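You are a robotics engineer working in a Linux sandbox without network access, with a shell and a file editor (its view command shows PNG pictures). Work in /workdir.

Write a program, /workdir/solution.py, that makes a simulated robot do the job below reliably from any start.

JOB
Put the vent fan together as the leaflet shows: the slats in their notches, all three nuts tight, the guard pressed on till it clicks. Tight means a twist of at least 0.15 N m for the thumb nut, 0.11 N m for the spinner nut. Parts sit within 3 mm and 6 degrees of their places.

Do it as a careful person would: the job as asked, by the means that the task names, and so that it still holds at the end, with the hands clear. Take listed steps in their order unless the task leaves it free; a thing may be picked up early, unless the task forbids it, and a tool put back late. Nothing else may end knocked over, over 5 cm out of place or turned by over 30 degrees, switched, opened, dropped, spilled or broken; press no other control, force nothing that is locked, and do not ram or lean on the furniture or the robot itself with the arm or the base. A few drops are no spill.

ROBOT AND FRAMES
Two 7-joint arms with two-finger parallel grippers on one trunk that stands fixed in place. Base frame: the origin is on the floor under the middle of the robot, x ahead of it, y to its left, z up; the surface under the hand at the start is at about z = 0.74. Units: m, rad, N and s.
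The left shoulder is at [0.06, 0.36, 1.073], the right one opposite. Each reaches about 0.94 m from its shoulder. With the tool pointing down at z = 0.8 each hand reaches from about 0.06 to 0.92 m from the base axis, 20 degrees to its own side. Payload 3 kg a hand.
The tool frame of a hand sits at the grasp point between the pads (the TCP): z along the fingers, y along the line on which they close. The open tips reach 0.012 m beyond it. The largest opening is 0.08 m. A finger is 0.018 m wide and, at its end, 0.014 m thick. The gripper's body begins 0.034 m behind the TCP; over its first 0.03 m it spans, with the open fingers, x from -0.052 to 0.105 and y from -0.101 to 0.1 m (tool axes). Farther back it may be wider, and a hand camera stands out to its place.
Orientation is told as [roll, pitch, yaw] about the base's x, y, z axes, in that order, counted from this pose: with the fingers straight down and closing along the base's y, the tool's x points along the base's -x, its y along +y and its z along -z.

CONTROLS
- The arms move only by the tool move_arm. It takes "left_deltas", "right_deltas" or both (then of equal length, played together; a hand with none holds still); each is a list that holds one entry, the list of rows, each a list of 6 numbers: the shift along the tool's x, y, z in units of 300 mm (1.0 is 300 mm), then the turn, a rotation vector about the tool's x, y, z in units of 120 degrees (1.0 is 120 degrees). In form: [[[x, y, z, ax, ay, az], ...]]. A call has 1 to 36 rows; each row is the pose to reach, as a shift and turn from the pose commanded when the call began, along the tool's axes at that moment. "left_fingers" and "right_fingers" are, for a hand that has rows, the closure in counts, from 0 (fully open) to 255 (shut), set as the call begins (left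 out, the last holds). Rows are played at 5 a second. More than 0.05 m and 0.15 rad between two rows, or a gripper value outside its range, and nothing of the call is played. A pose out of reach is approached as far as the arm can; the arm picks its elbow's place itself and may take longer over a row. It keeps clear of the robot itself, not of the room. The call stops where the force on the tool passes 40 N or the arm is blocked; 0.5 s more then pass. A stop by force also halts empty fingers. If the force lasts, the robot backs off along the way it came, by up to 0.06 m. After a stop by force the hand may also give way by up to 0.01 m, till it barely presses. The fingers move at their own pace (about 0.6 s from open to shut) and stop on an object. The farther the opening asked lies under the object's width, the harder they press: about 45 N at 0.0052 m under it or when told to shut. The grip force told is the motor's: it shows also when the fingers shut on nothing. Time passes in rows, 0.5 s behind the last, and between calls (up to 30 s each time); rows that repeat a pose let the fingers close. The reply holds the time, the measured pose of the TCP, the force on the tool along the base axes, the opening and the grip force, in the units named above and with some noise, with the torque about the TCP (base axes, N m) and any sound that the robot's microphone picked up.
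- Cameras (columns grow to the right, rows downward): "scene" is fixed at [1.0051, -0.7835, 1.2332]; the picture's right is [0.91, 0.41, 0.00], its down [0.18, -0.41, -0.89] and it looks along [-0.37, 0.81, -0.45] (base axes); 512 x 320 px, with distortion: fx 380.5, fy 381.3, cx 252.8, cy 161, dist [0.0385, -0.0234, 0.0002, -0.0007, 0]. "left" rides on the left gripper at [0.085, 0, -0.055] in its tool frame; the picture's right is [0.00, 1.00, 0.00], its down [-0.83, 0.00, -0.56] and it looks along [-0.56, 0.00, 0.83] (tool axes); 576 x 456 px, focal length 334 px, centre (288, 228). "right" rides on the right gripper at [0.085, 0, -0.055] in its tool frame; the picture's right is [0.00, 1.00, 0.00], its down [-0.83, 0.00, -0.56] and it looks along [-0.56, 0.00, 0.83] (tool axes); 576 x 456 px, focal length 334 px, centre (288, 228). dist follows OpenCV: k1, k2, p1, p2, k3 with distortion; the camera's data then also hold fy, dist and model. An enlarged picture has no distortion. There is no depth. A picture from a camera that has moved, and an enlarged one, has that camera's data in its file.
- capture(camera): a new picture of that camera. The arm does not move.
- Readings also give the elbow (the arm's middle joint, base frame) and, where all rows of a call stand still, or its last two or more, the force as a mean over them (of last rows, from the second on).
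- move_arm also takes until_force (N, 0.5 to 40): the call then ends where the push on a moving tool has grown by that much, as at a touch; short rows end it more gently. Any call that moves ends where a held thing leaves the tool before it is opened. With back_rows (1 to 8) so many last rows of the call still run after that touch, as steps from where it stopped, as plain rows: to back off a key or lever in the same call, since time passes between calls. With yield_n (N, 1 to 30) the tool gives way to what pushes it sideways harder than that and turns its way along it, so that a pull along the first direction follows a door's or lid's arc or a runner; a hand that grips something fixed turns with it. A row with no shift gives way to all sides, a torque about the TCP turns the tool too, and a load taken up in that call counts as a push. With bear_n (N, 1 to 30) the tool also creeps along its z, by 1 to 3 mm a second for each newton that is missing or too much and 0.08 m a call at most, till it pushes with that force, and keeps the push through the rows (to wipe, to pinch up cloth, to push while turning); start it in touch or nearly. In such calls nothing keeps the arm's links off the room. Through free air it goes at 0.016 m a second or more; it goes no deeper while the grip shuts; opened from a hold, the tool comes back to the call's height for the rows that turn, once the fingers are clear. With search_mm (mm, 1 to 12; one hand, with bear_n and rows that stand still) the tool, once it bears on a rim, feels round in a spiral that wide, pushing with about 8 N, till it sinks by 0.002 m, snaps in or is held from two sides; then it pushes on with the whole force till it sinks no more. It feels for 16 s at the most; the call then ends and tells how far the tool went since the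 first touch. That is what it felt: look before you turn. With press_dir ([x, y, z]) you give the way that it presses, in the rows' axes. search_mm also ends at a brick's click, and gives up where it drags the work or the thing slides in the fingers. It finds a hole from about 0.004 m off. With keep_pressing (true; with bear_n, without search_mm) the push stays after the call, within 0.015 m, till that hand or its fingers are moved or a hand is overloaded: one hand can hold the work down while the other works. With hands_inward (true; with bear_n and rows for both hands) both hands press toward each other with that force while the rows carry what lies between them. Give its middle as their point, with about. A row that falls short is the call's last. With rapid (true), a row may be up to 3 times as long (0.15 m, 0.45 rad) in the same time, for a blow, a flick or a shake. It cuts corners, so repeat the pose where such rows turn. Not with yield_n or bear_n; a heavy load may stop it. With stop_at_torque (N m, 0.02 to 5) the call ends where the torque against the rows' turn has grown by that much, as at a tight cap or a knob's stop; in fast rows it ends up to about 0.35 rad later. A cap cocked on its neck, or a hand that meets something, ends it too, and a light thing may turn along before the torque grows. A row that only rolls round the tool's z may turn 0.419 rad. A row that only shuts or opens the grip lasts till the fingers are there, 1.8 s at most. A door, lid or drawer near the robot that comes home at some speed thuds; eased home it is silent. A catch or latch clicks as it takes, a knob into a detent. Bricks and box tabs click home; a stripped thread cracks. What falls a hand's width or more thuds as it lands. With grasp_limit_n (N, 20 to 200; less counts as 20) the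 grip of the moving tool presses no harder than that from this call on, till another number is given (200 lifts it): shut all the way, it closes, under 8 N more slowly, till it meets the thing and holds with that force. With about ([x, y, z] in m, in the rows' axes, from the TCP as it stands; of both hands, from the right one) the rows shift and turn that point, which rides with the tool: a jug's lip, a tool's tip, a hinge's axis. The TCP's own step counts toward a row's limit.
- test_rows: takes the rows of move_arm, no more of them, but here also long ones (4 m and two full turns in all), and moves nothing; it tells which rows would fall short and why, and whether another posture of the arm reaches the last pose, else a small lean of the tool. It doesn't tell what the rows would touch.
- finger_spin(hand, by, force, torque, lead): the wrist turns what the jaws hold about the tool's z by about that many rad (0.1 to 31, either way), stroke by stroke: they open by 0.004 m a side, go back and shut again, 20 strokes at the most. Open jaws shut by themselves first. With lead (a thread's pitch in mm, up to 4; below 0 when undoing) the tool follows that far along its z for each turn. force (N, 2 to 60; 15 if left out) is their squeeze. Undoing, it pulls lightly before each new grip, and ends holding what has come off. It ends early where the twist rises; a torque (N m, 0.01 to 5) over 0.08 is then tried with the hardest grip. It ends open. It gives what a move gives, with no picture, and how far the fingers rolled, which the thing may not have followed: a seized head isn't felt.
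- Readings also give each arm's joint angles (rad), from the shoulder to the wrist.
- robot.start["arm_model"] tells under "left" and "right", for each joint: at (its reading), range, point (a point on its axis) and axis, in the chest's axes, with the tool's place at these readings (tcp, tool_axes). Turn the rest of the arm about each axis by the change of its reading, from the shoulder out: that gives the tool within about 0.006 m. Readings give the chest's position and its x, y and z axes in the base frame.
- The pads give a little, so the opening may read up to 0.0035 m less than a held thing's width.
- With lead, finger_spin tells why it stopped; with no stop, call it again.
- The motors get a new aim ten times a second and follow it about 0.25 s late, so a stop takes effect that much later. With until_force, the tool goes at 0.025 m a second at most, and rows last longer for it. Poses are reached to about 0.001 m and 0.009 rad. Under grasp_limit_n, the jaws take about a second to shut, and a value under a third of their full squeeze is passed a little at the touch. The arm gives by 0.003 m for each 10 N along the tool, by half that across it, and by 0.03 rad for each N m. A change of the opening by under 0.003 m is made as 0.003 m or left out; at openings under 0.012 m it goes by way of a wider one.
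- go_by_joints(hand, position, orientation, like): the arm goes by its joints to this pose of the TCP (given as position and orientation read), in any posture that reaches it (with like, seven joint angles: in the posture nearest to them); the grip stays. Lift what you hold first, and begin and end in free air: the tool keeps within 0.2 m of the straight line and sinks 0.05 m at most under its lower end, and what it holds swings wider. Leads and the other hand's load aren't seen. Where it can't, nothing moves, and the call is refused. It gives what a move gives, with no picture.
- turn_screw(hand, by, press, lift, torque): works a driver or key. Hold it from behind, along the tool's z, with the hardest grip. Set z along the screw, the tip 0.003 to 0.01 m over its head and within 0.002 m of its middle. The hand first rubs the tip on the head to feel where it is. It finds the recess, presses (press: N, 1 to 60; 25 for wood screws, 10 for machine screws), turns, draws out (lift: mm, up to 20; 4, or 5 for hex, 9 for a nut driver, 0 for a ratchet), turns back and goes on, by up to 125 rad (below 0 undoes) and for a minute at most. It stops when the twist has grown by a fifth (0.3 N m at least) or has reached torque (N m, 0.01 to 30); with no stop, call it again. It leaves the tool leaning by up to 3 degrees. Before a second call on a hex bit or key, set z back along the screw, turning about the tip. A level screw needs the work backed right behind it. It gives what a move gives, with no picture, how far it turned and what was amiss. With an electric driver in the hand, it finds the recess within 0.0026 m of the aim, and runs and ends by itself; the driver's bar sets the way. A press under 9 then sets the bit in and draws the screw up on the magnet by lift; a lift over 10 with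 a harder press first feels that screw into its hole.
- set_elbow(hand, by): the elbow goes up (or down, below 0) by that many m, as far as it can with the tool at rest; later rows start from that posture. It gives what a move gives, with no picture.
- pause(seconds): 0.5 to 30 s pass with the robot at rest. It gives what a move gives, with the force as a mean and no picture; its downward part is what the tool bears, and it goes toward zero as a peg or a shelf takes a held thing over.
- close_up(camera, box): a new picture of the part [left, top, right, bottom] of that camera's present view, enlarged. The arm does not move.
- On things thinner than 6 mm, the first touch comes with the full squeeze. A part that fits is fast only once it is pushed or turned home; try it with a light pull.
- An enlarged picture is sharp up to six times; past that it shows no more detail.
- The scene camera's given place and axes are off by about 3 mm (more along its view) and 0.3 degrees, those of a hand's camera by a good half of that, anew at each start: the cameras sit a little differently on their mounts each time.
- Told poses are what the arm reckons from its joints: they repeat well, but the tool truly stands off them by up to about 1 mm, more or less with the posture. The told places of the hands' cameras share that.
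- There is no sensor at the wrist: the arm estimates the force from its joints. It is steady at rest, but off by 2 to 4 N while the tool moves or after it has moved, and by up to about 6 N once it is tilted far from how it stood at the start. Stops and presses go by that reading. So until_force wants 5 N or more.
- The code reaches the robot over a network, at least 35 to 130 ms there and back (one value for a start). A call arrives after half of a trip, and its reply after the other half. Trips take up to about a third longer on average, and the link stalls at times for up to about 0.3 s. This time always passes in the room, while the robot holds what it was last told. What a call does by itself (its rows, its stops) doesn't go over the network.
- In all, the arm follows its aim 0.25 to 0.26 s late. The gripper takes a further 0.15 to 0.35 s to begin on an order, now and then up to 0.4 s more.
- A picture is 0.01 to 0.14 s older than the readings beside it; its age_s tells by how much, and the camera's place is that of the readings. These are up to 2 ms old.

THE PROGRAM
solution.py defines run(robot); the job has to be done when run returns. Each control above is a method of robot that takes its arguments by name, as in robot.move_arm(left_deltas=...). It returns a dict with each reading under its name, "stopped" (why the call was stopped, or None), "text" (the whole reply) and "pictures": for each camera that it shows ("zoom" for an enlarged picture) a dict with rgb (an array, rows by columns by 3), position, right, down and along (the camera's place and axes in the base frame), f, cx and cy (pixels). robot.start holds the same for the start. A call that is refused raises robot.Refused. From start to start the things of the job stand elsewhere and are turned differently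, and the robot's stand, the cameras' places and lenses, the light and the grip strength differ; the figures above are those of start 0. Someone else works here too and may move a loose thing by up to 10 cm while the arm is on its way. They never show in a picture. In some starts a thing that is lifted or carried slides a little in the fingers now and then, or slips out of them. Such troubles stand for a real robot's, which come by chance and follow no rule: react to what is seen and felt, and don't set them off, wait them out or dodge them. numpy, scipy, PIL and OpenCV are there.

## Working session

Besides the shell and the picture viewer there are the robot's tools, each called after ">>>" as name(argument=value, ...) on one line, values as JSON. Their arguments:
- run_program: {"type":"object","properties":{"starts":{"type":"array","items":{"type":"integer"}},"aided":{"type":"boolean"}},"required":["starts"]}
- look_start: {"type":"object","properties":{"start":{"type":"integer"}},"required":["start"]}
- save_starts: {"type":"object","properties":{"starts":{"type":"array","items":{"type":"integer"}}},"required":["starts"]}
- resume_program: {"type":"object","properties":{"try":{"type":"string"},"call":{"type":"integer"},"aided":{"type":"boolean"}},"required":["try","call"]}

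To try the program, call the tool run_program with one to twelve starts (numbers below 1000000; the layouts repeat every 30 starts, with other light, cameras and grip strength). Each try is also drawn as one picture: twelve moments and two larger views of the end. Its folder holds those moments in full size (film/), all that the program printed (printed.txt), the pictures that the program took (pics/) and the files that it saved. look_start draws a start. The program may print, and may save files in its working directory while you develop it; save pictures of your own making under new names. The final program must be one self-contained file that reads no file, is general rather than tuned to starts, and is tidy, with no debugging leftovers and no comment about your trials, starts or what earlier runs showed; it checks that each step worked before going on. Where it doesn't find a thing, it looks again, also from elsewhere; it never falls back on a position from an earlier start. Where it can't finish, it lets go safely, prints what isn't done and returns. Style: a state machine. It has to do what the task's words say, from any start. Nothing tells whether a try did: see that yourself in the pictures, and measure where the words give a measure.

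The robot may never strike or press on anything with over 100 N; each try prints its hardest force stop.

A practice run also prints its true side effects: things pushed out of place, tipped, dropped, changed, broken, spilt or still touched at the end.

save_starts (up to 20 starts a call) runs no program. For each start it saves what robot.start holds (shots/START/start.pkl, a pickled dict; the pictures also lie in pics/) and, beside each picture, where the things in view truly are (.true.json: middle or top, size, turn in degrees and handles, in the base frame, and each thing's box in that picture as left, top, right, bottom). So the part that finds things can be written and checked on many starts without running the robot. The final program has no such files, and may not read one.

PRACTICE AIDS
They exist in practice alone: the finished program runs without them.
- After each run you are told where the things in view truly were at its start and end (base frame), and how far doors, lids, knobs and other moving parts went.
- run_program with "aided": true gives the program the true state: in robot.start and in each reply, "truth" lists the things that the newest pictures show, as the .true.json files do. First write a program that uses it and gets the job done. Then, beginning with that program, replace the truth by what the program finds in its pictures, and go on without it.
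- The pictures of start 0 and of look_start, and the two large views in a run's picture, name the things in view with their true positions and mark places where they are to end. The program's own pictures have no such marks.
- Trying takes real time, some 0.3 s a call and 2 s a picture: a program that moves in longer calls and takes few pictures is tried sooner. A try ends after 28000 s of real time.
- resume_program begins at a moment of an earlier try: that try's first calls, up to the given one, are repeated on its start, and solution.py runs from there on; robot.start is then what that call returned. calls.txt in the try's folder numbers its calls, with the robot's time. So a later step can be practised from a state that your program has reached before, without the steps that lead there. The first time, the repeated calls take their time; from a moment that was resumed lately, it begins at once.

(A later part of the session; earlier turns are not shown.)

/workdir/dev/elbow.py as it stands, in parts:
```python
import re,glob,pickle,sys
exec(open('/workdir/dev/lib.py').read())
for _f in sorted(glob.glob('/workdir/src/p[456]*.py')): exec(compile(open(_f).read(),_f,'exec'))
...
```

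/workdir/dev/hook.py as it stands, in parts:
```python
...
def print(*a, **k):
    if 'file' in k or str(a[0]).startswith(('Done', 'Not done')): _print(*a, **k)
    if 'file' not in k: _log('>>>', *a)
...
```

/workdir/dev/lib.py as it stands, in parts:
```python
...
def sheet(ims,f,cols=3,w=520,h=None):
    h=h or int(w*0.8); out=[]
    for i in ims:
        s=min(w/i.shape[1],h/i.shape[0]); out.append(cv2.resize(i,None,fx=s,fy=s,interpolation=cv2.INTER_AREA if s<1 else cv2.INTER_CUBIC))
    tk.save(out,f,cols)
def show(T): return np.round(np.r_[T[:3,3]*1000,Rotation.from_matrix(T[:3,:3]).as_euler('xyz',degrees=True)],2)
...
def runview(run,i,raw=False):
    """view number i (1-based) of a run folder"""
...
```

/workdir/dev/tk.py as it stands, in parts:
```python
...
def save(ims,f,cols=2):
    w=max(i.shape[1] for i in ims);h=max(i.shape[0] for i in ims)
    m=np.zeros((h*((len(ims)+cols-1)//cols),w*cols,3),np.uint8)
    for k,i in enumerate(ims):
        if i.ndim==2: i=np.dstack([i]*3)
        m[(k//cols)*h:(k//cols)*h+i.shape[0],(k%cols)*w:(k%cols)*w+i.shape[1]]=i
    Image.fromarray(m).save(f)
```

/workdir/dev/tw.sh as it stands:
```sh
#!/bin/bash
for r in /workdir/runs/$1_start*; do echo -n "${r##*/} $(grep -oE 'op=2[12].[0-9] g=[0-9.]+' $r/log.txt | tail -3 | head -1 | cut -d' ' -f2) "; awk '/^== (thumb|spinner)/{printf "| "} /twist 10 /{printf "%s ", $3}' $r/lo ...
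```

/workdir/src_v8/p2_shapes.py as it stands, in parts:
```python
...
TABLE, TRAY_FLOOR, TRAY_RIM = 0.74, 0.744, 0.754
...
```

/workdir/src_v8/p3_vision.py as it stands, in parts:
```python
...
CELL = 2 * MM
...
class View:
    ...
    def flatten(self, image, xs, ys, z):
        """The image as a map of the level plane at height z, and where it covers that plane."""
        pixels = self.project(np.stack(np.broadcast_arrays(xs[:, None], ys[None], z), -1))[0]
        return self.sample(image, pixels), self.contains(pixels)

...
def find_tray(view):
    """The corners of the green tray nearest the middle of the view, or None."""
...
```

>>> run_program(starts=[73,163,193,162,170,156,157,158])

```text
start 73: the program ran to its end; ended at 1085 s after 721 calls; force stops 0; side effects: none; picture: runs/048_start73/film.png
truly, at the start (base frame, m): louvre frame middle [0.685, -0.075, 0.755], turned 84.0 degrees; louvre slat middle [0.832, 0.174, 0.749], turned -176.0 degrees; louvre slat middle [0.828, 0.229, 0.749], turned -176.0 degrees; louvre slat middle [0.824, 0.283, 0.749], turned -176.0 degrees; louvre slat middle [0.82, 0.338, 0.749], turned -176.0 degrees; motor housing middle [0.679, -0.319, 0.78], turned 91.0 degrees; fan wheel middle [0.674, 0.313, 0.755], turned 94.0 degrees; thumb nut middle [0.814, -0.391, 0.752], turned 91.0 degrees; thumb nut middle [0.812, -0.321, 0.752], turned 91.0 degrees; spinner nut middle [0.811, -0.246, 0.753], turned 91.0 degrees; finger guard middle [0.683, 0.185, 0.765], turned 94.0 degrees; fan leaflet middle [0.461, -0.022, 0.873], turned 90.0 degrees; slat tray middle [0.758, 0.251, 0.747], turned 94.0 degrees; fan housing tray middle [0.727, -0.317, 0.747], turned 91.0 degrees
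truly, at the end (base frame, m): louvre frame middle [0.697, -0.041, 0.755], turned -161.0 degrees; louvre slat middle [0.683, -0.002, 0.751], turned -161.0 degrees; louvre slat middle [0.692, -0.028, 0.751], turned -161.0 degrees; louvre slat middle [0.712, -0.08, 0.751], turned -161.0 degrees; louvre slat middle [0.701, -0.055, 0.751], turned -161.0 degrees; motor housing middle [0.698, -0.04, 0.792], turned -161.0 degrees; fan wheel middle [0.698, -0.04, 0.807], turned 68.0 degrees; thumb nut middle [0.656, -0.125, 0.768], turned 70.0 degrees; thumb nut middle [0.738, 0.043, 0.768], turned -115.0 degrees; spinner nut middle [0.698, -0.04, 0.827], turned 147.0 degrees; finger guard middle [0.698, -0.04, 0.835], turned 94.0 degrees; fan housing tray middle [0.727, -0.317, 0.747], turned 91.0 degrees; slat tray middle [0.758, 0.251, 0.747], turned 94.0 degrees
Done.

start 163: the program ran to its end; ended at 1077 s after 733 calls; force stops 0; side effects: none; picture: runs/048_start163/film.png
truly, at the start (base frame, m): louvre frame middle [0.685, -0.075, 0.755], turned 84.0 degrees; louvre slat middle [0.832, 0.174, 0.749], turned -176.0 degrees; louvre slat middle [0.828, 0.229, 0.749], turned -176.0 degrees; louvre slat middle [0.824, 0.283, 0.749], turned -176.0 degrees; louvre slat middle [0.82, 0.338, 0.749], turned -176.0 degrees; motor housing middle [0.679, -0.319, 0.78], turned 91.0 degrees; fan wheel middle [0.674, 0.313, 0.755], turned 94.0 degrees; thumb nut middle [0.814, -0.391, 0.752], turned 91.0 degrees; thumb nut middle [0.812, -0.321, 0.752], turned 91.0 degrees; spinner nut middle [0.811, -0.246, 0.753], turned 91.0 degrees; finger guard middle [0.683, 0.185, 0.765], turned 94.0 degrees; fan leaflet middle [0.461, -0.022, 0.873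], turned 90.0 degrees; slat tray middle [0.758, 0.251, 0.747], turned 94.0 degrees
truly, at the end (base frame, m): louvre frame middle [0.697, -0.042, 0.755], turned -148.0 degrees; louvre slat middle [0.675, -0.007, 0.751], turned -148.0 degrees; louvre slat middle [0.69, -0.031, 0.751], turned -148.0 degrees; louvre slat middle [0.705, -0.054, 0.751], turned -148.0 degrees; louvre slat middle [0.719, -0.078, 0.751], turned -148.0 degrees; motor housing middle [0.696, -0.042, 0.792], turned -148.0 degrees; fan wheel middle [0.696, -0.042, 0.807], turned 81.0 degrees; thumb nut middle [0.675, -0.133, 0.768], turned 92.0 degrees; thumb nut middle [0.718, 0.049, 0.768], turned -97.0 degrees; spinner nut middle [0.696, -0.042, 0.827], turned 158.0 degrees; finger guard middle [0.696, -0.042, 0.835], turned 94.0 degrees; fan housing tray middle [0.727, -0.317, 0.747], turned 91.0 degrees; slat tray middle [0.758, 0.251, 0.747], turned 94.0 degrees
Done.

start 193: the program ran to its end; ended at 1022 s after 714 calls; force stops 0; side effects: none; picture: runs/048_start193/film.png
truly, at the start (base frame, m): louvre frame middle [0.685, -0.075, 0.755], turned 84.0 degrees; louvre slat middle [0.832, 0.174, 0.749], turned -176.0 degrees; louvre slat middle [0.828, 0.229, 0.749], turned -176.0 degrees; louvre slat middle [0.824, 0.283, 0.749], turned -176.0 degrees; louvre slat middle [0.82, 0.338, 0.749], turned -176.0 degrees; motor housing middle [0.679, -0.319, 0.78], turned 91.0 degrees; fan wheel middle [0.674, 0.313, 0.755], turned 94.0 degrees; thumb nut middle [0.814, -0.391, 0.752], turned 91.0 degrees; thumb nut middle [0.812, -0.321, 0.752], turned 91.0 degrees; spinner nut middle [0.811, -0.246, 0.753], turned 91.0 degrees; finger guard middle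 [0.683, 0.185, 0.765], turned 94.0 degrees; fan housing tray middle [0.727, -0.317, 0.747], turned 91.0 degrees; fan leaflet middle [0.461, -0.022, 0.873], turned 90.0 degrees; slat tray middle [0.758, 0.251, 0.747], turned 94.0 degrees
truly, at the end (base frame, m): louvre frame middle [0.7, -0.042, 0.755], turned -173.0 degrees; louvre slat middle [0.694, -0.001, 0.751], turned -173.0 degrees; louvre slat middle [0.698, -0.029, 0.751], turned -173.0 degrees; louvre slat middle [0.701, -0.057, 0.751], turned -173.0 degrees; louvre slat middle [0.706, -0.084, 0.751], turned -173.0 degrees; motor housing middle [0.7, -0.042, 0.792], turned -173.0 degrees; fan wheel middle [0.7, -0.042, 0.807], turned 57.0 degrees; thumb nut middle [0.643, -0.116, 0.768], turned 65.0 degrees; thumb nut middle [0.757, 0.032, 0.768], turned -112.0 degrees; spinner nut middle [0.7, -0.042, 0.827], turned 138.0 degrees; finger guard middle [0.7, -0.042, 0.835], turned 94.0 degrees; fan housing tray middle [0.727, -0.317, 0.747], turned 91.0 degrees; slat tray middle [0.758, 0.251, 0.747], turned 94.0 degrees
Done.

start 162: the program ran to its end; ended at 1111 s after 722 calls; force stops 0; side effects: none; picture: runs/048_start162/film.png
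truly, at the start (base frame, m): louvre frame middle [0.735, -0.021, 0.755], turned 96.0 degrees; louvre slat middle [0.827, 0.163, 0.749], turned 180.0 degrees; louvre slat middle [0.827, 0.218, 0.749], turned 180.0 degrees; louvre slat middle [0.827, 0.273, 0.749], turned 180.0 degrees; louvre slat middle [0.827, 0.328, 0.749], turned 180.0 degrees; motor housing middle [0.69, -0.297, 0.78], turned 90.0 degrees; fan wheel middle [0.679, 0.315, 0.755], turned 90.0 degrees; thumb nut middle [0.823, -0.372, 0.752], turned 90.0 degrees; thumb nut middle [0.823, -0.302, 0.752], turned 90.0 degrees; spinner nut middle [0.823, -0.227, 0.753], turned 90.0 degrees; finger guard middle [0.679, 0.187, 0.765], turned 90.0 degrees; fan leaflet middle [0.467, -0.058, 0.873], turned 91.0 degrees; fan housing tray middle [0.738, -0.297, 0.747], turned 90.0 degrees; slat tray middle [0.759, 0.246, 0.747], turned 90.0 degrees
truly, at the end (base frame, m): louvre frame middle [0.705, -0.031, 0.755], turned -148.0 degrees; louvre slat middle [0.683, 0.004, 0.751], turned -148.0 degrees; louvre slat middle [0.697, -0.02, 0.751], turned -148.0 degrees; louvre slat middle [0.712, -0.044, 0.751], turned -148.0 degrees; louvre slat middle [0.727, -0.068, 0.751], turned -148.0 degrees; motor housing middle [0.705, -0.031, 0.792], turned -148.0 degrees; fan wheel middle [0.705, -0.031, 0.807], turned 79.0 degrees; thumb nut middle [0.726, 0.06, 0.768], turned -154.0 degrees; thumb nut middle [0.684, -0.122, 0.768], turned 87.0 degrees; spinner nut middle [0.705, -0.031, 0.827], turned 157.0 degrees; finger guard middle [0.705, -0.031, 0.835], turned 90.0 degrees; fan housing tray middle [0.738, -0.297, 0.747], turned 90.0 degrees; slat tray middle [0.759, 0.246, 0.747], turned 90.0 degrees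; fan leaflet middle [0.467, -0.058, 0.873], turned 91.0 degrees
Done.

start 170: the program ran to its end; ended at 1049 s after 725 calls; force stops 1, the hardest at 40 N; side effects: none; picture: runs/048_start170/film.png
truly, at the start (base frame, m): louvre frame middle [0.637, -0.078, 0.755], turned 87.0 degrees; louvre slat middle [0.777, 0.109, 0.749], turned -178.0 degrees; louvre slat middle [0.775, 0.164, 0.749], turned -178.0 degrees; louvre slat middle [0.772, 0.219, 0.749], turned -178.0 degrees; louvre slat middle [0.77, 0.274, 0.749], turned -178.0 degrees; motor housing middle [0.634, -0.351, 0.78], turned 90.0 degrees; fan wheel middle [0.623, 0.253, 0.755], turned 92.0 degrees; thumb nut middle [0.768, -0.425, 0.752], turned 90.0 degrees; thumb nut middle [0.767, -0.355, 0.752], turned 90.0 degrees; spinner nut middle [0.767, -0.28, 0.753], turned 90.0 degrees; finger guard middle [0.628, 0.125, 0.765], turned 92.0 degrees; fan leaflet middle [0.414, -0.061, 0.873], turned 92.0 degrees; slat tray middle [0.706, 0.189, 0.747], turned 92.0 degrees; fan housing tray middle [0.682, -0.351, 0.747], turned 90.0 degrees
truly, at the end (base frame, m): louvre frame middle [0.653, -0.086, 0.755], turned -151.0 degrees; louvre slat middle [0.632, -0.05, 0.751], turned -151.0 degrees; louvre slat middle [0.646, -0.075, 0.751], turned -151.0 degrees; louvre slat middle [0.659, -0.1, 0.751], turned -151.0 degrees; louvre slat middle [0.673, -0.124, 0.751], turned -151.0 degrees; motor housing middle [0.654, -0.086, 0.792], turned -151.0 degrees; fan wheel middle [0.654, -0.086, 0.807], turned 77.0 degrees; thumb nut middle [0.627, -0.176, 0.768], turned 75.0 degrees; thumb nut middle [0.678, 0.004, 0.768], turned -105.0 degrees; spinner nut middle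 [0.654, -0.086, 0.827], turned 156.0 degrees; finger guard middle [0.654, -0.086, 0.835], turned 93.0 degrees; fan housing tray middle [0.682, -0.351, 0.747], turned 90.0 degrees; slat tray middle [0.706, 0.189, 0.747], turned 92.0 degrees; fan leaflet middle [0.414, -0.061, 0.873], turned 92.0 degrees
Done.

start 156: the program ran to its end; ended at 1034 s after 732 calls; force stops 0; side effects: none; picture: runs/048_start156/film.png
truly, at the start (base frame, m): louvre frame middle [0.602, -0.059, 0.755], turned 95.0 degrees; louvre slat middle [0.658, 0.102, 0.749], turned 180.0 degrees; louvre slat middle [0.658, 0.157, 0.749], turned 180.0 degrees; louvre slat middle [0.658, 0.212, 0.749], turned 180.0 degrees; louvre slat middle [0.658, 0.267, 0.749], turned 180.0 degrees; motor housing middle [0.536, -0.352, 0.78], turned 89.0 degrees; fan wheel middle [0.51, 0.253, 0.755], turned 90.0 degrees; thumb nut middle [0.667, -0.43, 0.752], turned 89.0 degrees; thumb nut middle [0.669, -0.36, 0.752], turned 89.0 degrees; spinner nut middle [0.671, -0.285, 0.753], turned 89.0 degrees; finger guard middle [0.51, 0.125, 0.765], turned 90.0 degrees; fan housing tray middle [0.584, -0.353, 0.747], turned 89.0 degrees; fan leaflet middle [0.316, -0.191, 0.873], turned 88.0 degrees; slat tray middle [0.59, 0.185, 0.747], turned 90.0 degrees
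truly, at the end (base frame, m): louvre frame middle [0.552, -0.087, 0.755], turned -139.0 degrees; louvre slat middle [0.525, -0.056, 0.751], turned -139.0 degrees; louvre slat middle [0.543, -0.077, 0.751], turned -139.0 degrees; louvre slat middle [0.561, -0.099, 0.751], turned -139.0 degrees; louvre slat middle [0.58, -0.119, 0.751], turned -139.0 degrees; motor housing middle [0.552, -0.086, 0.792], turned -139.0 degrees; fan wheel middle [0.553, -0.086, 0.807], turned 86.0 degrees; thumb nut middle [0.546, -0.18, 0.768], turned 29.0 degrees; thumb nut middle [0.559, 0.006, 0.768], turned -93.0 degrees; spinner nut middle [0.552, -0.086, 0.827], turned 164.0 degrees; finger guard middle [0.552, -0.086, 0.835], turned 90.0 degrees; fan housing tray middle [0.584, -0.353, 0.747], turned 89.0 degrees; fan leaflet middle [0.316, -0.191, 0.873], turned 88.0 degrees; slat tray middle [0.59, 0.185, 0.747], turned 90.0 degrees
Done.

start 157: the program ran to its end; ended at 1044 s after 693 calls; force stops 0; side effects: none; picture: runs/048_start157/film.png
truly, at the start (base frame, m): louvre frame middle [0.596, -0.011, 0.755], turned 93.0 degrees; louvre slat middle [0.674, 0.172, 0.749], turned -174.0 degrees; louvre slat middle [0.668, 0.226, 0.749], turned -174.0 degrees; louvre slat middle [0.661, 0.281, 0.749], turned -174.0 degrees; louvre slat middle [0.655, 0.336, 0.749], turned -174.0 degrees; motor housing middle [0.536, -0.306, 0.78], turned 87.0 degrees; fan wheel middle [0.51, 0.305, 0.755], turned 96.0 degrees; thumb nut middle [0.665, -0.388, 0.752], turned 87.0 degrees; thumb nut middle [0.668, -0.318, 0.752], turned 87.0 degrees; spinner nut middle [0.672, -0.243, 0.753], turned 87.0 degrees; finger guard middle [0.524, 0.178, 0.765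], turned 96.0 degrees; fan leaflet middle [0.309, -0.045, 0.873], turned 90.0 degrees; slat tray middle [0.597, 0.246, 0.747], turned 96.0 degrees; fan housing tray middle [0.584, -0.309, 0.747], turned 87.0 degrees
truly, at the end (base frame, m): louvre frame middle [0.54, -0.04, 0.755], turned -144.0 degrees; louvre slat middle [0.516, -0.007, 0.751], turned -144.0 degrees; louvre slat middle [0.532, -0.03, 0.751], turned -144.0 degrees; louvre slat middle [0.565, -0.075, 0.751], turned -144.0 degrees; motor housing middle [0.541, -0.04, 0.792], turned -145.0 degrees; fan wheel middle [0.541, -0.04, 0.807], turned 88.0 degrees; thumb nut middle [0.525, -0.132, 0.768], turned 77.0 degrees; thumb nut middle [0.556, 0.052, 0.768], turned -99.0 degrees; spinner nut middle [0.541, -0.04, 0.827], turned 158.0 degrees; finger guard middle [0.541, -0.04, 0.835], turned 99.0 degrees; fan housing tray middle [0.584, -0.309, 0.747], turned 87.0 degrees; slat tray middle [0.597, 0.246, 0.747], turned 96.0 degrees; fan leaflet middle [0.309, -0.045, 0.873], turned 90.0 degrees
Done.

start 158: the program ran to its end; ended at 1231 s after 779 calls; force stops 0; side effects: none; picture: runs/048_start158/film.png
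truly, at the start (base frame, m): louvre frame middle [0.643, -0.039, 0.755], turned -9.0 degrees; louvre slat middle [0.762, 0.164, 0.749], turned 178.0 degrees; louvre slat middle [0.764, 0.219, 0.749], turned 178.0 degrees; louvre slat middle [0.766, 0.274, 0.749], turned 178.0 degrees; louvre slat middle [0.768, 0.329, 0.749], turned 178.0 degrees; motor housing middle [0.642, -0.295, 0.78], turned 90.0 degrees; fan wheel middle [0.62, 0.321, 0.755], turned 88.0 degrees; thumb nut middle [0.775, -0.37, 0.752], turned 90.0 degrees; thumb nut middle [0.775, -0.3, 0.752], turned 90.0 degrees; spinner nut middle [0.775, -0.225, 0.753], turned 90.0 degrees; finger guard middle [0.615, 0.193, 0.765], turned 88.0 degrees; fan leaflet middle [0.418, -0.046, 0.873], turned 89.0 degrees; fan housing tray middle [0.69, -0.295, 0.747], turned 90.0 degrees; slat tray middle [0.697, 0.249, 0.747], turned 88.0 degrees
truly, at the end (base frame, m): louvre frame middle [0.653, -0.029, 0.755], turned -148.0 degrees; louvre slat middle [0.631, 0.006, 0.751], turned -148.0 degrees; louvre slat middle [0.646, -0.018, 0.751], turned -148.0 degrees; louvre slat middle [0.661, -0.042, 0.751], turned -148.0 degrees; louvre slat middle [0.675, -0.066, 0.751], turned -148.0 degrees; motor housing middle [0.654, -0.028, 0.792], turned -148.0 degrees; fan wheel middle [0.654, -0.028, 0.807], turned 72.0 degrees; thumb nut middle [0.632, -0.12, 0.768], turned 83.0 degrees; thumb nut middle [0.675, 0.062, 0.768], turned -99.0 degrees; spinner nut middle [0.654, -0.028, 0.827], turned 157.0 degrees; finger guard middle [0.654, -0.028, 0.835], turned 88.0 degrees; fan housing tray middle [0.69, -0.295, 0.747], turned 90.0 degrees; slat tray middle [0.697, 0.249, 0.747], turned 88.0 degrees;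 fan leaflet middle [0.418, -0.046, 0.873], turned 89.0 degrees
Done.
```

```bash
cd /workdir; cp -r src src_v9; python dev/dig.py 048 | cut -c1-420; grep -c "leant\|hardest press\|out of reach" runs/048*/log.txt | tr '\n' ' '; echo; dev/tw.sh 048 | cut -c1-200; grep -B6 -A3 "passed its limit" runs/048_start170/log.txt | cut -c1-215
```

```text
048_start73 slats: slat has moved | Done.
048_start156 Done.
048_start157 Done.
048_start158 slats: left arm was stopped: held thing left tool x2 | Done.
048_start162 thumb_nut: thumb nut has moved | Done.
048_start163 survey: right tray is not in sight | survey: leaflet or frame is not in sight | Done.
048_start170 Done.
048_start193 Done.
runs/048_start156/log.txt:0 runs/048_start157/log.txt:0 runs/048_start158/log.txt:0 runs/048_start162/log.txt:0 runs/048_start163/log.txt:0 runs/048_start170/log.txt:0 runs/048_start193/log.txt:0 runs/048_start73/log.txt:0 
048_start156 g=33.0 | 0.19 0.19 0.37 0.18 0.39 | | 0.13 0.18 0.32 0.32 | 0.10 0.18 0.15 0.19 
048_start157 g=34.2 | 0.05 0.05 0.25 0.37 | | 0.07 0.11 0.07 0.36 0.25 | 0.12 0.18 0.30 
048_start158 g=29.6 | 0.22 0.22 0.27 0.21 0.30 | | -0.13 0.26 0.32 | 0.07 0.10 0.18 0.14 0.17 
048_start162 g=29.8 | | -0.05 -0.06 0.15 0.17 0.29 0.15 0.25 | | 0.19 0.11 0.15 0.27 0.26 | 0.09 0.14 0.20 0.08 0.21 
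048_start163 g=32.8 | 0.13 0.14 0.17 0.12 0.29 0.34 | | -0.06 -0.21 0.20 0.36 0.17 0.23 | 0.09 0.16 0.16 0.17 0.23 
048_start170 g=40.2 | -0.05 0.20 0.37 0.18 0.18 0.41 | | -0.05 0.18 0.20 0.21 0.08 0.36 0.41 | 0.10 0.15 0.17 0.33 
048_start193 g=31.0 | -0.05 0.24 0.23 | | -0.06 0.12 0.42 0.15 0.36 | 0.05 0.13 0.23 0.29 
048_start73 g=37.4 | -0.13 -0.07 0.19 0.15 0.16 0.30 0.41 | | 0.10 0.14 0.07 0.27 0.37 | 0.10 0.13 0.12 0.22 0.24 
   fit SLAT v=[35] 611.5 -49.1 762.1 -0.0 -0.1 -134.6 q=0.94 moved=[ 0.1 -0.1 -0. ]
   fit SLAT v=[35] 611.4 -49.9 759.6 2.2 0.4 -134.6 q=0.80 moved=[-0.1 -0.9  0.5]
   fit SLAT v=[35] 613.2 -48.9 756.7 4.9 0.8 -134.6 q=0.67 moved=[1.8 0.2 0.6]
   fit SLAT v=[35] 611.1 -49.3 753.2 -0.2 -0.1 -135.2 q=0.65 moved=[-0.3 -0.3  0.1]
   fit FRAME v=[35] 648.5 -86.0 740.8 -0.0 0.0 -44.7 q=0.87 moved=[-0.5 -0.2  1.1]
#102 move_a L t=169.3 n=3  p=[611.3, -49.3, 776.6] o=[-0.2, -0.1, -134.6] F=[-1.3, 1.0, 0.5] Tz=0.16 j=[0.185, 0.935, 0.536] w=262 op=6.7 g=39.7 
#103 move_a L t=170.6 n=7 {'until_force': 7} p=[611.0, -49.6, 768.3] o=[-0.2, -0.1, -134.7] F=[-1.0, 1.5, 0.5] Tz=0.12 j=[0.19, 0.951, 0.529] w=265 op=6.7 g=39.5 ['stopped in row 4 (left hand): the force on the tool
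#104 move_a L t=171.4 n=1  p=[610.9, -49.5, 768.2] o=[-0.2, -0.1, -134.6] F=[-1.0, 1.5, 0.3] Tz=0.12 j=[0.19, 0.951, 0.529] w=267 op=6.7 g=40.2 
#105 move_a L t=172.6 n=1 {'left_fingers': 214} p=[610.8, -49.6, 768.6] o=[-0.2, -0.1, -134.6] F=[-1.1, 1.4, 0.2] Tz=0.07 j=[0.19, 0.949, 0.529] w=268 op=12.7 g=0.1 
#106 move_a L t=177.4 n=21  p=[600.5, -80.6, 965.9] o=[0.0, 0.1, -21.4] F=[-1.7, 1.2, 0.1] Tz=-0.1 j=[0.428, 0.581, 0.318] w=273 op=12.7 g=0.2 
```

```bash
cd /workdir && grep -n "PIC\|>>>\|find FRAME" runs/048_start163/log.txt | head -28 | cut -c1-150; python - <<'E'
exec(open('dev/lib.py').read())
run='048_start163'
ims=[]
for i in (5,8,11,17):
    v=runview(run,i); ims.append(v.rgb); 
    print(i,show(v.hand), None if find_tray(v) is None else 'tray')
for i in (5,):
    v=runview(run,i); ims.append(np.uint8(255*v.colours['green'])[...,None].repeat(3,2))
v=runview(run,12); ims.append(np.uint8(255*v.colours['white'])[...,None].repeat(3,2))
sheet(ims,'pics/s163.png',cols=3,w=480,h=380)
E
```

```text
6:#5 PIC 1 {'camera': 'left'}
22:#6 PIC 2 {'camera': 'left'}
23:#7 PIC 3 {'camera': 'left'}
24:#8 PIC 4 {'camera': 'right'}
40:#9 PIC 5 {'camera': 'right'}
41:>>> survey: the right tray is not in sight
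48:#14 PIC 6 {'camera': 'left'}
64:#15 PIC 7 {'camera': 'left'}
65:#16 PIC 8 {'camera': 'left'}
66:#17 PIC 9 {'camera': 'right'}
82:#18 PIC 10 {'camera': 'right'}
83:#19 PIC 11 {'camera': 'right'}
84:   find FRAME v=8 [686.4 -76.5 740.0 -0.0 -0.0 -6.5 q=0.90]
85:   find FRAME v=11 [685.8 -75.4 740.0 -0.0 0.0 -6.6 q=0.85]
86:>>> survey: the leaflet or the frame is not in sight
93:#24 PIC 12 {'camera': 'left'}
109:#25 PIC 13 {'camera': 'left'}
110:#26 PIC 14 {'camera': 'left'}
111:#27 PIC 15 {'camera': 'right'}
127:#28 PIC 16 {'camera': 'right'}
128:#29 PIC 17 {'camera': 'right'}
129:   find FRAME v=14 [686.5 -75.9 740.0 -0.0 -0.0 -6.3 q=0.99] [689.2 -51.7 740.0 -0.0 -0.0 -6.4 q=0.68]
130:   find FRAME v=17 [685.5 -75.2 739.9 -0.0 0.0 -6.5 q=0.96] [682.8 -99.0 740.0 -0.0 0.0 -6.5 q=0.62]
134:#32 PIC 18 {'camera': 'left'}
138:#34 PIC 19 {'camera': 'left'}
147:#41 PIC 20 {'camera': 'left'}
154:#43 PIC 21 {'camera': 'left'}
158:#45 PIC 22 {'camera': 'left'}
5 [ 459.8  -219.3  1050.1    -0.01   -0.08   -0.05] None
8 [ 410.2   249.6  1050.1     0.19    0.15    0.01] tray
11 [ 410.   -250.4  1050.7    -0.06   -0.07   -0.11] tray
17 [ 509.9  -220.4  1049.9    -0.01   -0.1    -0.08] tray
```

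View /workdir/pics/s163.png

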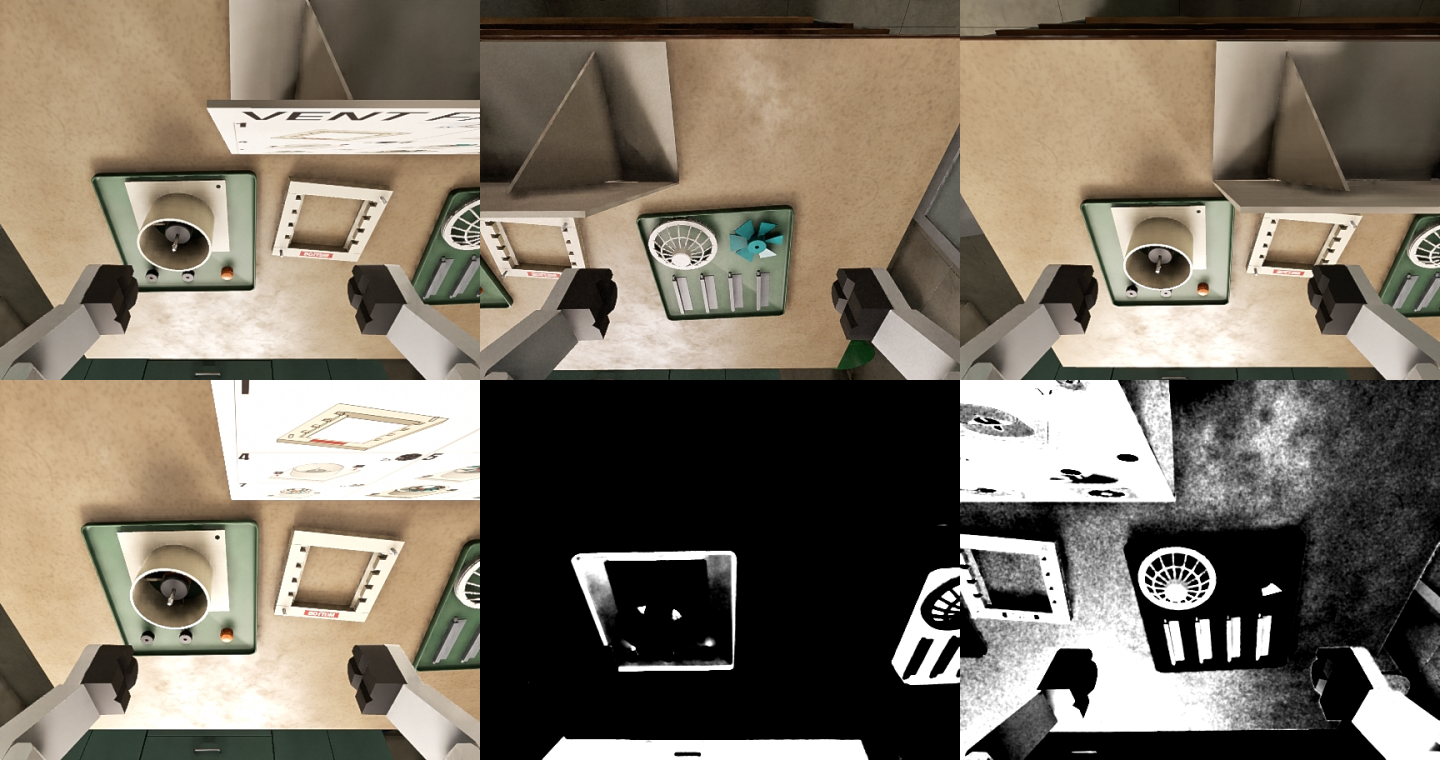

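```bash
cd /workdir && python - <<'E'
exec(open('dev/lib.py').read())
def tray2(view,k=7):
    xs, ys = np.arange(0.3, 1.0, CELL), view.hand[1, 3] + np.arange(-0.4, 0.4, CELL)
    green = np.multiply(*view.flatten(view.colours["green"], xs, ys, TRAY_RIM)) > 0.5
    patches = cv2.morphologyEx(np.uint8(green), cv2.MORPH_OPEN, np.ones((2, 2)))
    if k: patches = cv2.morphologyEx(patches, cv2.MORPH_CLOSE, np.ones((k, k)))
    outlines = [cv2.convexHull(c) for c in cv2.findContours(patches, cv2.RETR_EXTERNAL, cv2.CHAIN_APPROX_SIMPLE)[0]]
    A=sorted((cv2.contourArea(o)*CELL**2 for o in outlines),reverse=True)[:3]
    largest = max(outlines, key=cv2.contourArea)
    return np.round(A,3), cv2.boxPoints(cv2.minAreaRect(largest))[:, ::-1] * CELL + (xs[0], ys[0]), green, patches
v=runview('048_start163',5)
for k in (0,7): print(tray2(v,k)[0])
a=tray2(v,0)
Image.fromarray(np.uint8(255*np.hstack([a[2],a[3]]))).resize((1600,700)).save('pics/t163.png')
res=[]
for d in sorted(glob.glob('runs/04[2-8]_start*')):
    run=d.split('/')[1]
    for i in (2,5):
        v=runview(run,i); a=tray2(v,0); res.append((a[0][0],a[0][1] if len(a[0])>1 else 0,run,i, round(a[2][(a[1][:,0].min()/CELL-150).astype(int):(a[1][:,0].max()/CELL-150).astype(int),140:260].mean(),2)))
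res.sort(); print(res[:4],res[-2:]); print(sorted(res,key=lambda r:-r[1])[:3]); print(sorted(res,key=lambda r:r[4])[:5])
E
```

```text
[0.05  0.014 0.007]
[0.05  0.015 0.007]
[(np.float64(0.05), np.float64(0.014), '048_start163', 5, np.float64(0.08)), (np.float64(0.067), np.float64(0.015), '045_start132', 5, np.float64(0.19)), (np.float64(0.068), np.float64(0.0), '047_start100', 5, np.float64(0.36)), (np.float64(0.068), np.float64(0.005), '046_start151', 5, np.float64(0.3))] [(np.float64(0.079), np.float64(0.023), '047_start100', 2, np.float64(0.32)), (np.float64(0.08), np.float64(0.0), '046_start50', 2, np.float64(0.56))]
[(np.float64(0.069), np.float64(0.033), '046_start50', 5, np.float64(0.3)), (np.float64(0.069), np.float64(0.032), '046_start46', 5, np.float64(0.32)), (np.float64(0.07), np.float64(0.032), '045_start136', 5, np.float64(0.32))]
[(np.float64(0.05), np.float64(0.014), '048_start163', 5, np.float64(0.08)), (np.float64(0.067), np.float64(0.015), '045_start132', 5, np.float64(0.19)), (np.float64(0.069), np.float64(0.015), '045_start133', 5, np.float64(0.23)), (np.float64(0.07), np.float64(0.015), '047_start102', 5, np.float64(0.25)), (np.float64(0.069), np.float64(0.016), '047_start72', 5, np.float64(0.26))]
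```

```bash
cd /workdir && ls && cat build.sh && diff -r src src_v9 && echo same && wc -l src/*
```

```text
__pycache__
build.sh
dev
mont.py
pics
runs
shots
solution.py
src
src_v1
src_v2
src_v3
src_v4
src_v5
src_v6
src_v7
src_v8
src_v9
start0
#!/bin/bash
# build.sh final | dev [extra.py]
cd /workdir
if [ "$1" = final ]; then cat src/p[0-9]*.py > solution.py; else cat src/p[0-9]*.py $2 dev/hook.py > solution.py; fi
python -m py_compile solution.py && wc -l solution.py
same
  195 src/p1_geometry.py
  177 src/p2_shapes.py
  292 src/p3_vision.py
  171 src/p4_arm.py
  333 src/p5_bench.py
  430 src/p6_job.py
 1598 total
```

```bash
cd /workdir && cat src/p1_geometry.py src/p2_shapes.py
```

```text
"""Puts the vent fan together: slats, housing, two thumb nuts, wheel, spinner nut and guard.

Things are found by fitting models of their edges to the hand cameras' pictures. Job holds the states, and run
steps through them. A step that fails one of its checks raises Setback; the part is then laid back or fetched
from where it fell, and the step is tried again.
"""
from collections import Counter
from contextlib import suppress
from dataclasses import dataclass

import cv2
import numpy as np
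from scipy.spatial.transform import Rotation

MM = 0.001
DEG = np.pi / 180


# ---------------------------------------------------------------- geometry

def unit(vector):
    return vector / np.linalg.norm(vector)


def pose_of(place=(0, 0, 0), axes=np.eye(3)):
    pose = np.eye(4)
    pose[:3, :3], pose[:3, 3] = axes, place
    return pose


def spin(vector):
    return Rotation.from_rotvec(vector).as_matrix()


def upright(x, y, z, yaw=0.0):
    return pose_of((x, y, z), spin([0, 0, yaw]))


def raised(pose, rise):
    return pose_of((0, 0, rise)) @ pose


def at_height(pose, z):
    return raised(pose, z - pose[2, 3])


def carry(pose, points):
    return np.asarray(points, float) @ pose[:3, :3].T + pose[:3, 3]


def shifted(pose, x=0.0, y=0.0, z=0.0):
    """The pose moved along its own axes."""
    return pose @ pose_of((x, y, z))


def inverse(pose):
    return np.linalg.inv(pose)


def angles_of(pose):
    return Rotation.from_matrix(pose[:3, :3]).as_euler("xyz")


def posed(place, angles):
    return pose_of(place, Rotation.from_euler("xyz", angles).as_matrix())


def unrolled(hand):
    """A hand's pose turned about its fingertips till they close along a level line."""
    return shifted(posed(carry(hand, (0, 0, -9 * MM)), angles_of(hand) * (0, 1, 1)), z=9 * MM)


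def yaw_of(pose):
    return np.arctan2(pose[1, 0], pose[0, 0])


def tilt_of(pose):
    return np.arccos(np.clip(pose[2, 2], -1, 1))


def overturned(pose):
    return tilt_of(pose) > 55 * DEG


def levelled(pose):
    return upright(*pose[:3, 3], yaw_of(pose))


def wrap(angle, period=2 * np.pi):
    return (angle + period / 2) % period - period / 2


def apart(one, other):
    """The level distance between two poses."""
    return np.linalg.norm(one[:2, 3] - other[:2, 3])


def step_between(one, other):
    """The shift and the rotation vector that lead from one pose to another, in the first one's axes."""
    step = inverse(one) @ other
    return np.r_[step[:3, 3], Rotation.from_matrix(step[:3, :3]).as_rotvec()]


def gap(one, other):
    """The distance and the angle between two poses."""
    return np.linalg.norm(step_between(one, other).reshape(2, 3), axis=1)


def ring(radius, z, count=12):
    turn = np.linspace(0, 2 * np.pi, count, endpoint=False)
    return np.c_[radius * np.cos(turn), radius * np.sin(turn), np.full(count, z)]


class Shape:
    """A thing's model, given in mm: its sharp edges, its solid bodies and some coloured spots.

    period is the turn after which it looks the same (0 for a round thing).
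    """

    def __init__(self, spacing, period=2 * np.pi):
        self.spacing, self.period = spacing, period
        self.points, self.tangents, self.walls = np.zeros((0, 3)), np.zeros((0, 3)), np.zeros(0)
        self.rods, self.boxes, self.tubes, self.spots = [], [], [], []
        self.attitudes = [np.eye(4)]    # the ways in which it can lie on a floor

    def _add(self, points, tangents, wall=0):
        self.points = np.vstack([self.points, points * MM])
        self.tangents = np.vstack([self.tangents, np.broadcast_to(tangents, points.shape)])
        self.walls = np.r_[self.walls, np.full(len(points), wall * MM)]

    def line(self, start, end, wall=0):
        """wall is the height of an upright face below the line that looks to its right."""
        start, end = np.array(start, float), np.array(end, float)
        length = np.linalg.norm(end - start)
        count = max(2, round(length / self.spacing))
        self._add(start + np.outer((np.arange(count) + 0.5) / count, end - start), (end - start) / length, wall)

    def rectangle(self, x0, x1, y0, y1, z, wall=0):
        corners = [(x0, y0, z), (x1, y0, z), (x1, y1, z), (x0, y1, z)]
        for i in range(4):
            self.line(corners[i - 1], corners[i], wall)

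    def circle(self, radius, z, x=0.0, y=0.0):
        spokes = ring(1, 0, max(16, round(2 * np.pi * radius / self.spacing)))
        self._add(radius * spokes + (x, y, z), np.cross((0, 0, 1), spokes))

    def rod(self, radius, start, end):
        """A cylinder, seen by its two flanks."""
        count = round(np.linalg.norm(np.subtract(end, start)) / self.spacing)
        self.rods.append((radius * MM, np.linspace(start, end, count) * MM))

    def box(self, x0, x1, y0, y1, z0, z1):
        self.boxes.append(np.sort([[x0, y0, z0], [x1, y1, z1]], axis=0) * MM)

    def tube(self, outer, z0, z1, inner=0.0, x=0.0, y=0.0):
        self.tubes.append(np.array([outer, inner, z0, z1, x, y]) * MM)

    def paint(self, colour, points):
        self.spots.append((colour, np.array(points, float) * MM))

    def middle(self, pose):
        return carry(pose, (self.points.min(0) + self.points.max(0)) / 2)

    def outline(self, eye):
        """Points on the edges as the eye sees them, and the edges' directions there.

        A wall that is seen nearly edge-on shows its foot, not its top.
        """
        rays = eye - self.points
        breadth = self.walls * (np.cross(self.tangents, (0, 0, 1)) * rays).sum(1) / np.linalg.norm(rays, axis=1)
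        sunk = np.outer(self.walls * (breadth > 0) * (breadth < 3.5 * MM), (0, 0, 1))
        points, tangents = [self.points - sunk], [self.tangents]
        for radius, axis in self.rods:
            along = unit(axis[-1] - axis[0])
            for side in (-1, 1):
                points.append(axis + side * radius * unit(np.cross(along, eye - axis[0])))
                tangents.append(np.tile(along, (len(axis), 1)))
        return np.vstack(points), np.vstack(tangents)

    def hides(self, eye, points, grow):
        """Which of the points the bodies, grown by a margin, hide from the eye (all in the thing's axes)."""
        rays = points - eye
        rays[np.abs(rays) < 1e-9] = 1e-9
        hidden = np.zeros(len(points), bool)
        for low, high in self.boxes:
            ends = np.sort([(low - grow - eye) / rays, (high + grow - eye) / rays], axis=0)
            hidden |= np.maximum(ends[0].max(1), 0) < np.minimum(ends[1].min(1), 1)
        for outer, inner, z0, z1, x, y in self.tubes:
            ends = np.sort([(z0 - grow - eye[2]) / rays[:, 2], (z1 + grow - eye[2]) / rays[:, 2]], axis=0)
            first, last = np.maximum(ends[0], 0), np.minimum(ends[1], 1)
            start, flat = eye[:2] - (x, y), rays[:, :2]
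            nearest = np.clip(-(flat @ start) / (flat ** 2).sum(1), first, last)
            reach = [np.linalg.norm(start + flat * t[:, None], axis=1) for t in (nearest, first, last)]
            hidden |= (first < last) & (reach[0] < outer + grow) & (np.maximum(*reach[1:]) > inner - grow)
        return hidden


# ---------------------------------------------------------------- the things
# A part's origin is the middle of its underside. A hand's axes are the base's when it points down at yaw 0.

TABLE, TRAY_FLOOR, TRAY_RIM = 0.74, 0.744, 0.754
LEAFLET_SLOPE, LEAFLET_HEIGHT = 1.75, 0.266

# In the frame's axes, in mm: the notches' x, the studs' x and -y, and the heights at which the parts sit.
NOTCHES = (32, 4, -24, -52)
STUD = 66
SLAT_SEAT, HOUSING_SEAT, NUT_SEAT, WHEEL_SEAT, SPINNER_SEAT, GUARD_SEAT = 6, 16, 20, 56, 78, 74


def finger_shape(opening):
    shape = Shape(0.5)
    for side in (-1, 1):
        pad = side * opening / MM / 2
        shape.box(-9, 9, pad, pad + side * 14, -9, 6)
        shape.box(-10.5, 10.5, pad + side * 8, pad + side * 22, 4, 14)
        shape.box(-11, 11, pad + side * 10, pad + side * 28, 14, 40)
    return shape


def pad_shape():
    """The edges of the fully open fingers' pads."""
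    shape = Shape(0.5)
    for side in (-1, 1):
        for x, z in ((-8.8, -8.77), (-8.8, 6.12), (8.8, 6.14)):
            shape.line((x, side * 42, z), (x, side * 47.5, z))
        shape.line((-8.8, side * 49.44, -7), (-8.8, side * 49.44, 5))
    return shape


def frame_shape():
    """x points to the label."""
    shape = Shape(2.0)
    shape.rectangle(-80, 80, -80, 80, 16, wall=16)
    shape.rectangle(63.7, 75.5, -30, 30, 16.35)
    for side in (-1, 1):
        shape.line((side * 58.5, -54, 16), (side * 58.5, 54, 16))
        for x in NOTCHES:
            shape.line((x + 6, side * 56, 16), (x + 22, side * 56, 16))
            shape.line((x - 3, side * 65.3, 16), (x + 3, side * 65.3, 16))
        shape.box(side * 58.5, side * 80, -80, 80, 0, 16)
        shape.box(-80, 80, side * 65.5, side * 80, 0, 16)
        shape.tube(2.5, 16, 30, x=side * STUD, y=-side * STUD)
    shape.paint("white", [(x, y, 16) for x in (-70, -35, 0, 35) for y in (-73, 73)] + [(-70, 0, 16)])
    shape.paint("red", [(x, y, 16) for x in (66, 70, 73) for y in (-27, -15, 0, 15, 27)])
    return shape


def stud_shape():
    """A stud above the housing's plate."""
    shape = Shape(0.4, 0)
    shape.rod(2.45, (0, 0, 2.5), (0, 0, 8.9))
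    return shape


def slat_shape():
    """x runs along the ridge, y to the flap's free edge."""
    shape = Shape(1.5)
    shape.rectangle(-55, 55, -3.8, 3.8, 9)
    shape.line((-55, 22.2, 1.5), (55, 22.2, 1.5))
    for side in (-1, 1):
        shape.line((side * 55, 6, 1.5), (side * 55, 22, 1.5))
        shape.line((side * 55, 6, 0), (side * 55, 22, 0))
    shape.box(-55, 55, -3.8, 3.8, 0, 9)
    shape.box(-55, 55, 0, 22, 0, 1.5)
    shape.box(-64, 64, -2.7, 2.7, 2, 7)
    shape.paint("grey", [(x, y, z) for x in (-48, -24, 0, 24, 48) for y, z in ((0, 9), (17, 1.5))])
    return shape


def stray_slat_shape():
    """With its underside and its pins, which tell which way up it lies."""
    shape = Shape(1.5)
    shape.rectangle(-55, 55, -3.8, 3.8, 9)
    shape.rectangle(-55, 55, -3.8, 22.2, 0)
    shape.line((-55, 22.2, 1.5), (55, 22.2, 1.5))
    shape.box(-55, 55, -3.8, 3.8, 0, 9)
    shape.box(-55, 55, 0, 22.2, 0, 1.5)
    for side in (-1, 1):
        shape.rod(2.7, (side * 56, 0, 4.5), (side * 63.5, 0, 4.5))
        shape.line((side * 64, -2, 4.5), (side * 64, 2, 4.5))
    shape.paint("slate", [(x, y, z) for x in (-48, -24, 0, 24, 48) for y, z in ((0, 9), (15, 1.5), (9, 0))])
    shape.paint("slate", [(x, 0, 4.5) for x in (-61, -59, 59, 61)])
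    shape.attitudes += [posed((0, 0, z * MM), (roll * DEG, 0, 0)) for z, roll in ((4, 90), (9, 175))]
    return shape


def tube_shape(lift, period=0):
    """The housing's tube on its plate."""
    shape = Shape(2.0, period)
    shape.circle(55.5, lift + 66)
    shape.circle(52, lift + 66)
    shape.tube(55.5, lift, lift + 66, inner=52)
    shape.paint("white", ring(70, lift + 4, 8))
    return shape


def housing_shape():
    """Without its holes, which alone tell its corners apart."""
    shape = tube_shape(0, np.pi / 2)
    shape.rectangle(-77.1, 77.1, -77.1, 77.1, 4, wall=4)
    shape.circle(19.1, 40.5)
    shape.circle(2, 72)
    shape.box(-77, 77, -77, 77, 0, 4)
    shape.tube(21, 0, 39)
    shape.tube(3, 0, 71)
    return shape


def holes_shape():
    shape = Shape(1.0, np.pi)
    for side in (-1, 1):
        shape.circle(3.75, 4, x=side * STUD, y=-side * STUD)
    return shape


def base_shape():
    """What shows of the frame under the housing's plate and the thumb nuts."""
    shape = Shape(2.0, np.pi / 2)
    shape.rectangle(-80, 80, -80, 80, 16, wall=16)
    shape.box(-77, 77, -77, 77, 0, 20)
    for side in (-1, 1):
        shape.tube(12, 20, 37, x=side * STUD, y=-side * STUD)
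    return shape


def nut_shape():
    shape = Shape(1.0, 0)
    shape.circle(11.4, 16.7)
    shape.circle(3.4, 17)
    shape.circle(11.4, 5)
    shape.tube(11.4, 5, 16.7)
    shape.paint("black", ring(7, 16.7, 8))
    return shape


def wheel_shape():
    shape = Shape(1.5, 0)
    shape.circle(15.85, 21.6)
    shape.circle(3.55, 21.3)
    shape.tube(15.8, 0, 21.3)
    shape.tube(48, 0, 14)
    shape.paint("teal", ring(10, 21.6, 8))
    return shape


def spinner_shape():
    shape = Shape(1.0, 0)
    shape.circle(10, 16.8)
    shape.circle(11.7, 13)
    shape.circle(11.6, 2)
    shape.tube(11.6, 2, 13)
    shape.tube(10, 0, 16.8)
    shape.paint("orange", ring(7, 16.8, 8))
    return shape


def guard_shape(lift):
    shape = Shape(2.0, 0)
    for radius, z in ((60, 11.3), (50.7, 11.3), (15.9, 41.6), (60, 0)):
        shape.circle(radius, lift + z)
    shape.tube(60, lift, lift + 11.3, inner=56)
    shape.tube(15.9, lift + 28, lift + 41.6)
    shape.paint("white", ring(55, lift + 11.3))
    shape.paint("white", ring(9, lift + 41.6, 6))
    return shape


PADS, FRAME, BARE_STUD = pad_shape(), frame_shape(), stud_shape()
SLAT, STRAY_SLAT = slat_shape(), stray_slat_shape()
HOUSING, HOLES, NUT, WHEEL = housing_shape(), holes_shape(), nut_shape(), wheel_shape()
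SPINNER, GUARD = spinner_shape(), guard_shape(0)
BASE, TUBE, CAPPED = base_shape(), tube_shape(HOUSING_SEAT), guard_shape(GUARD_SEAT)
```

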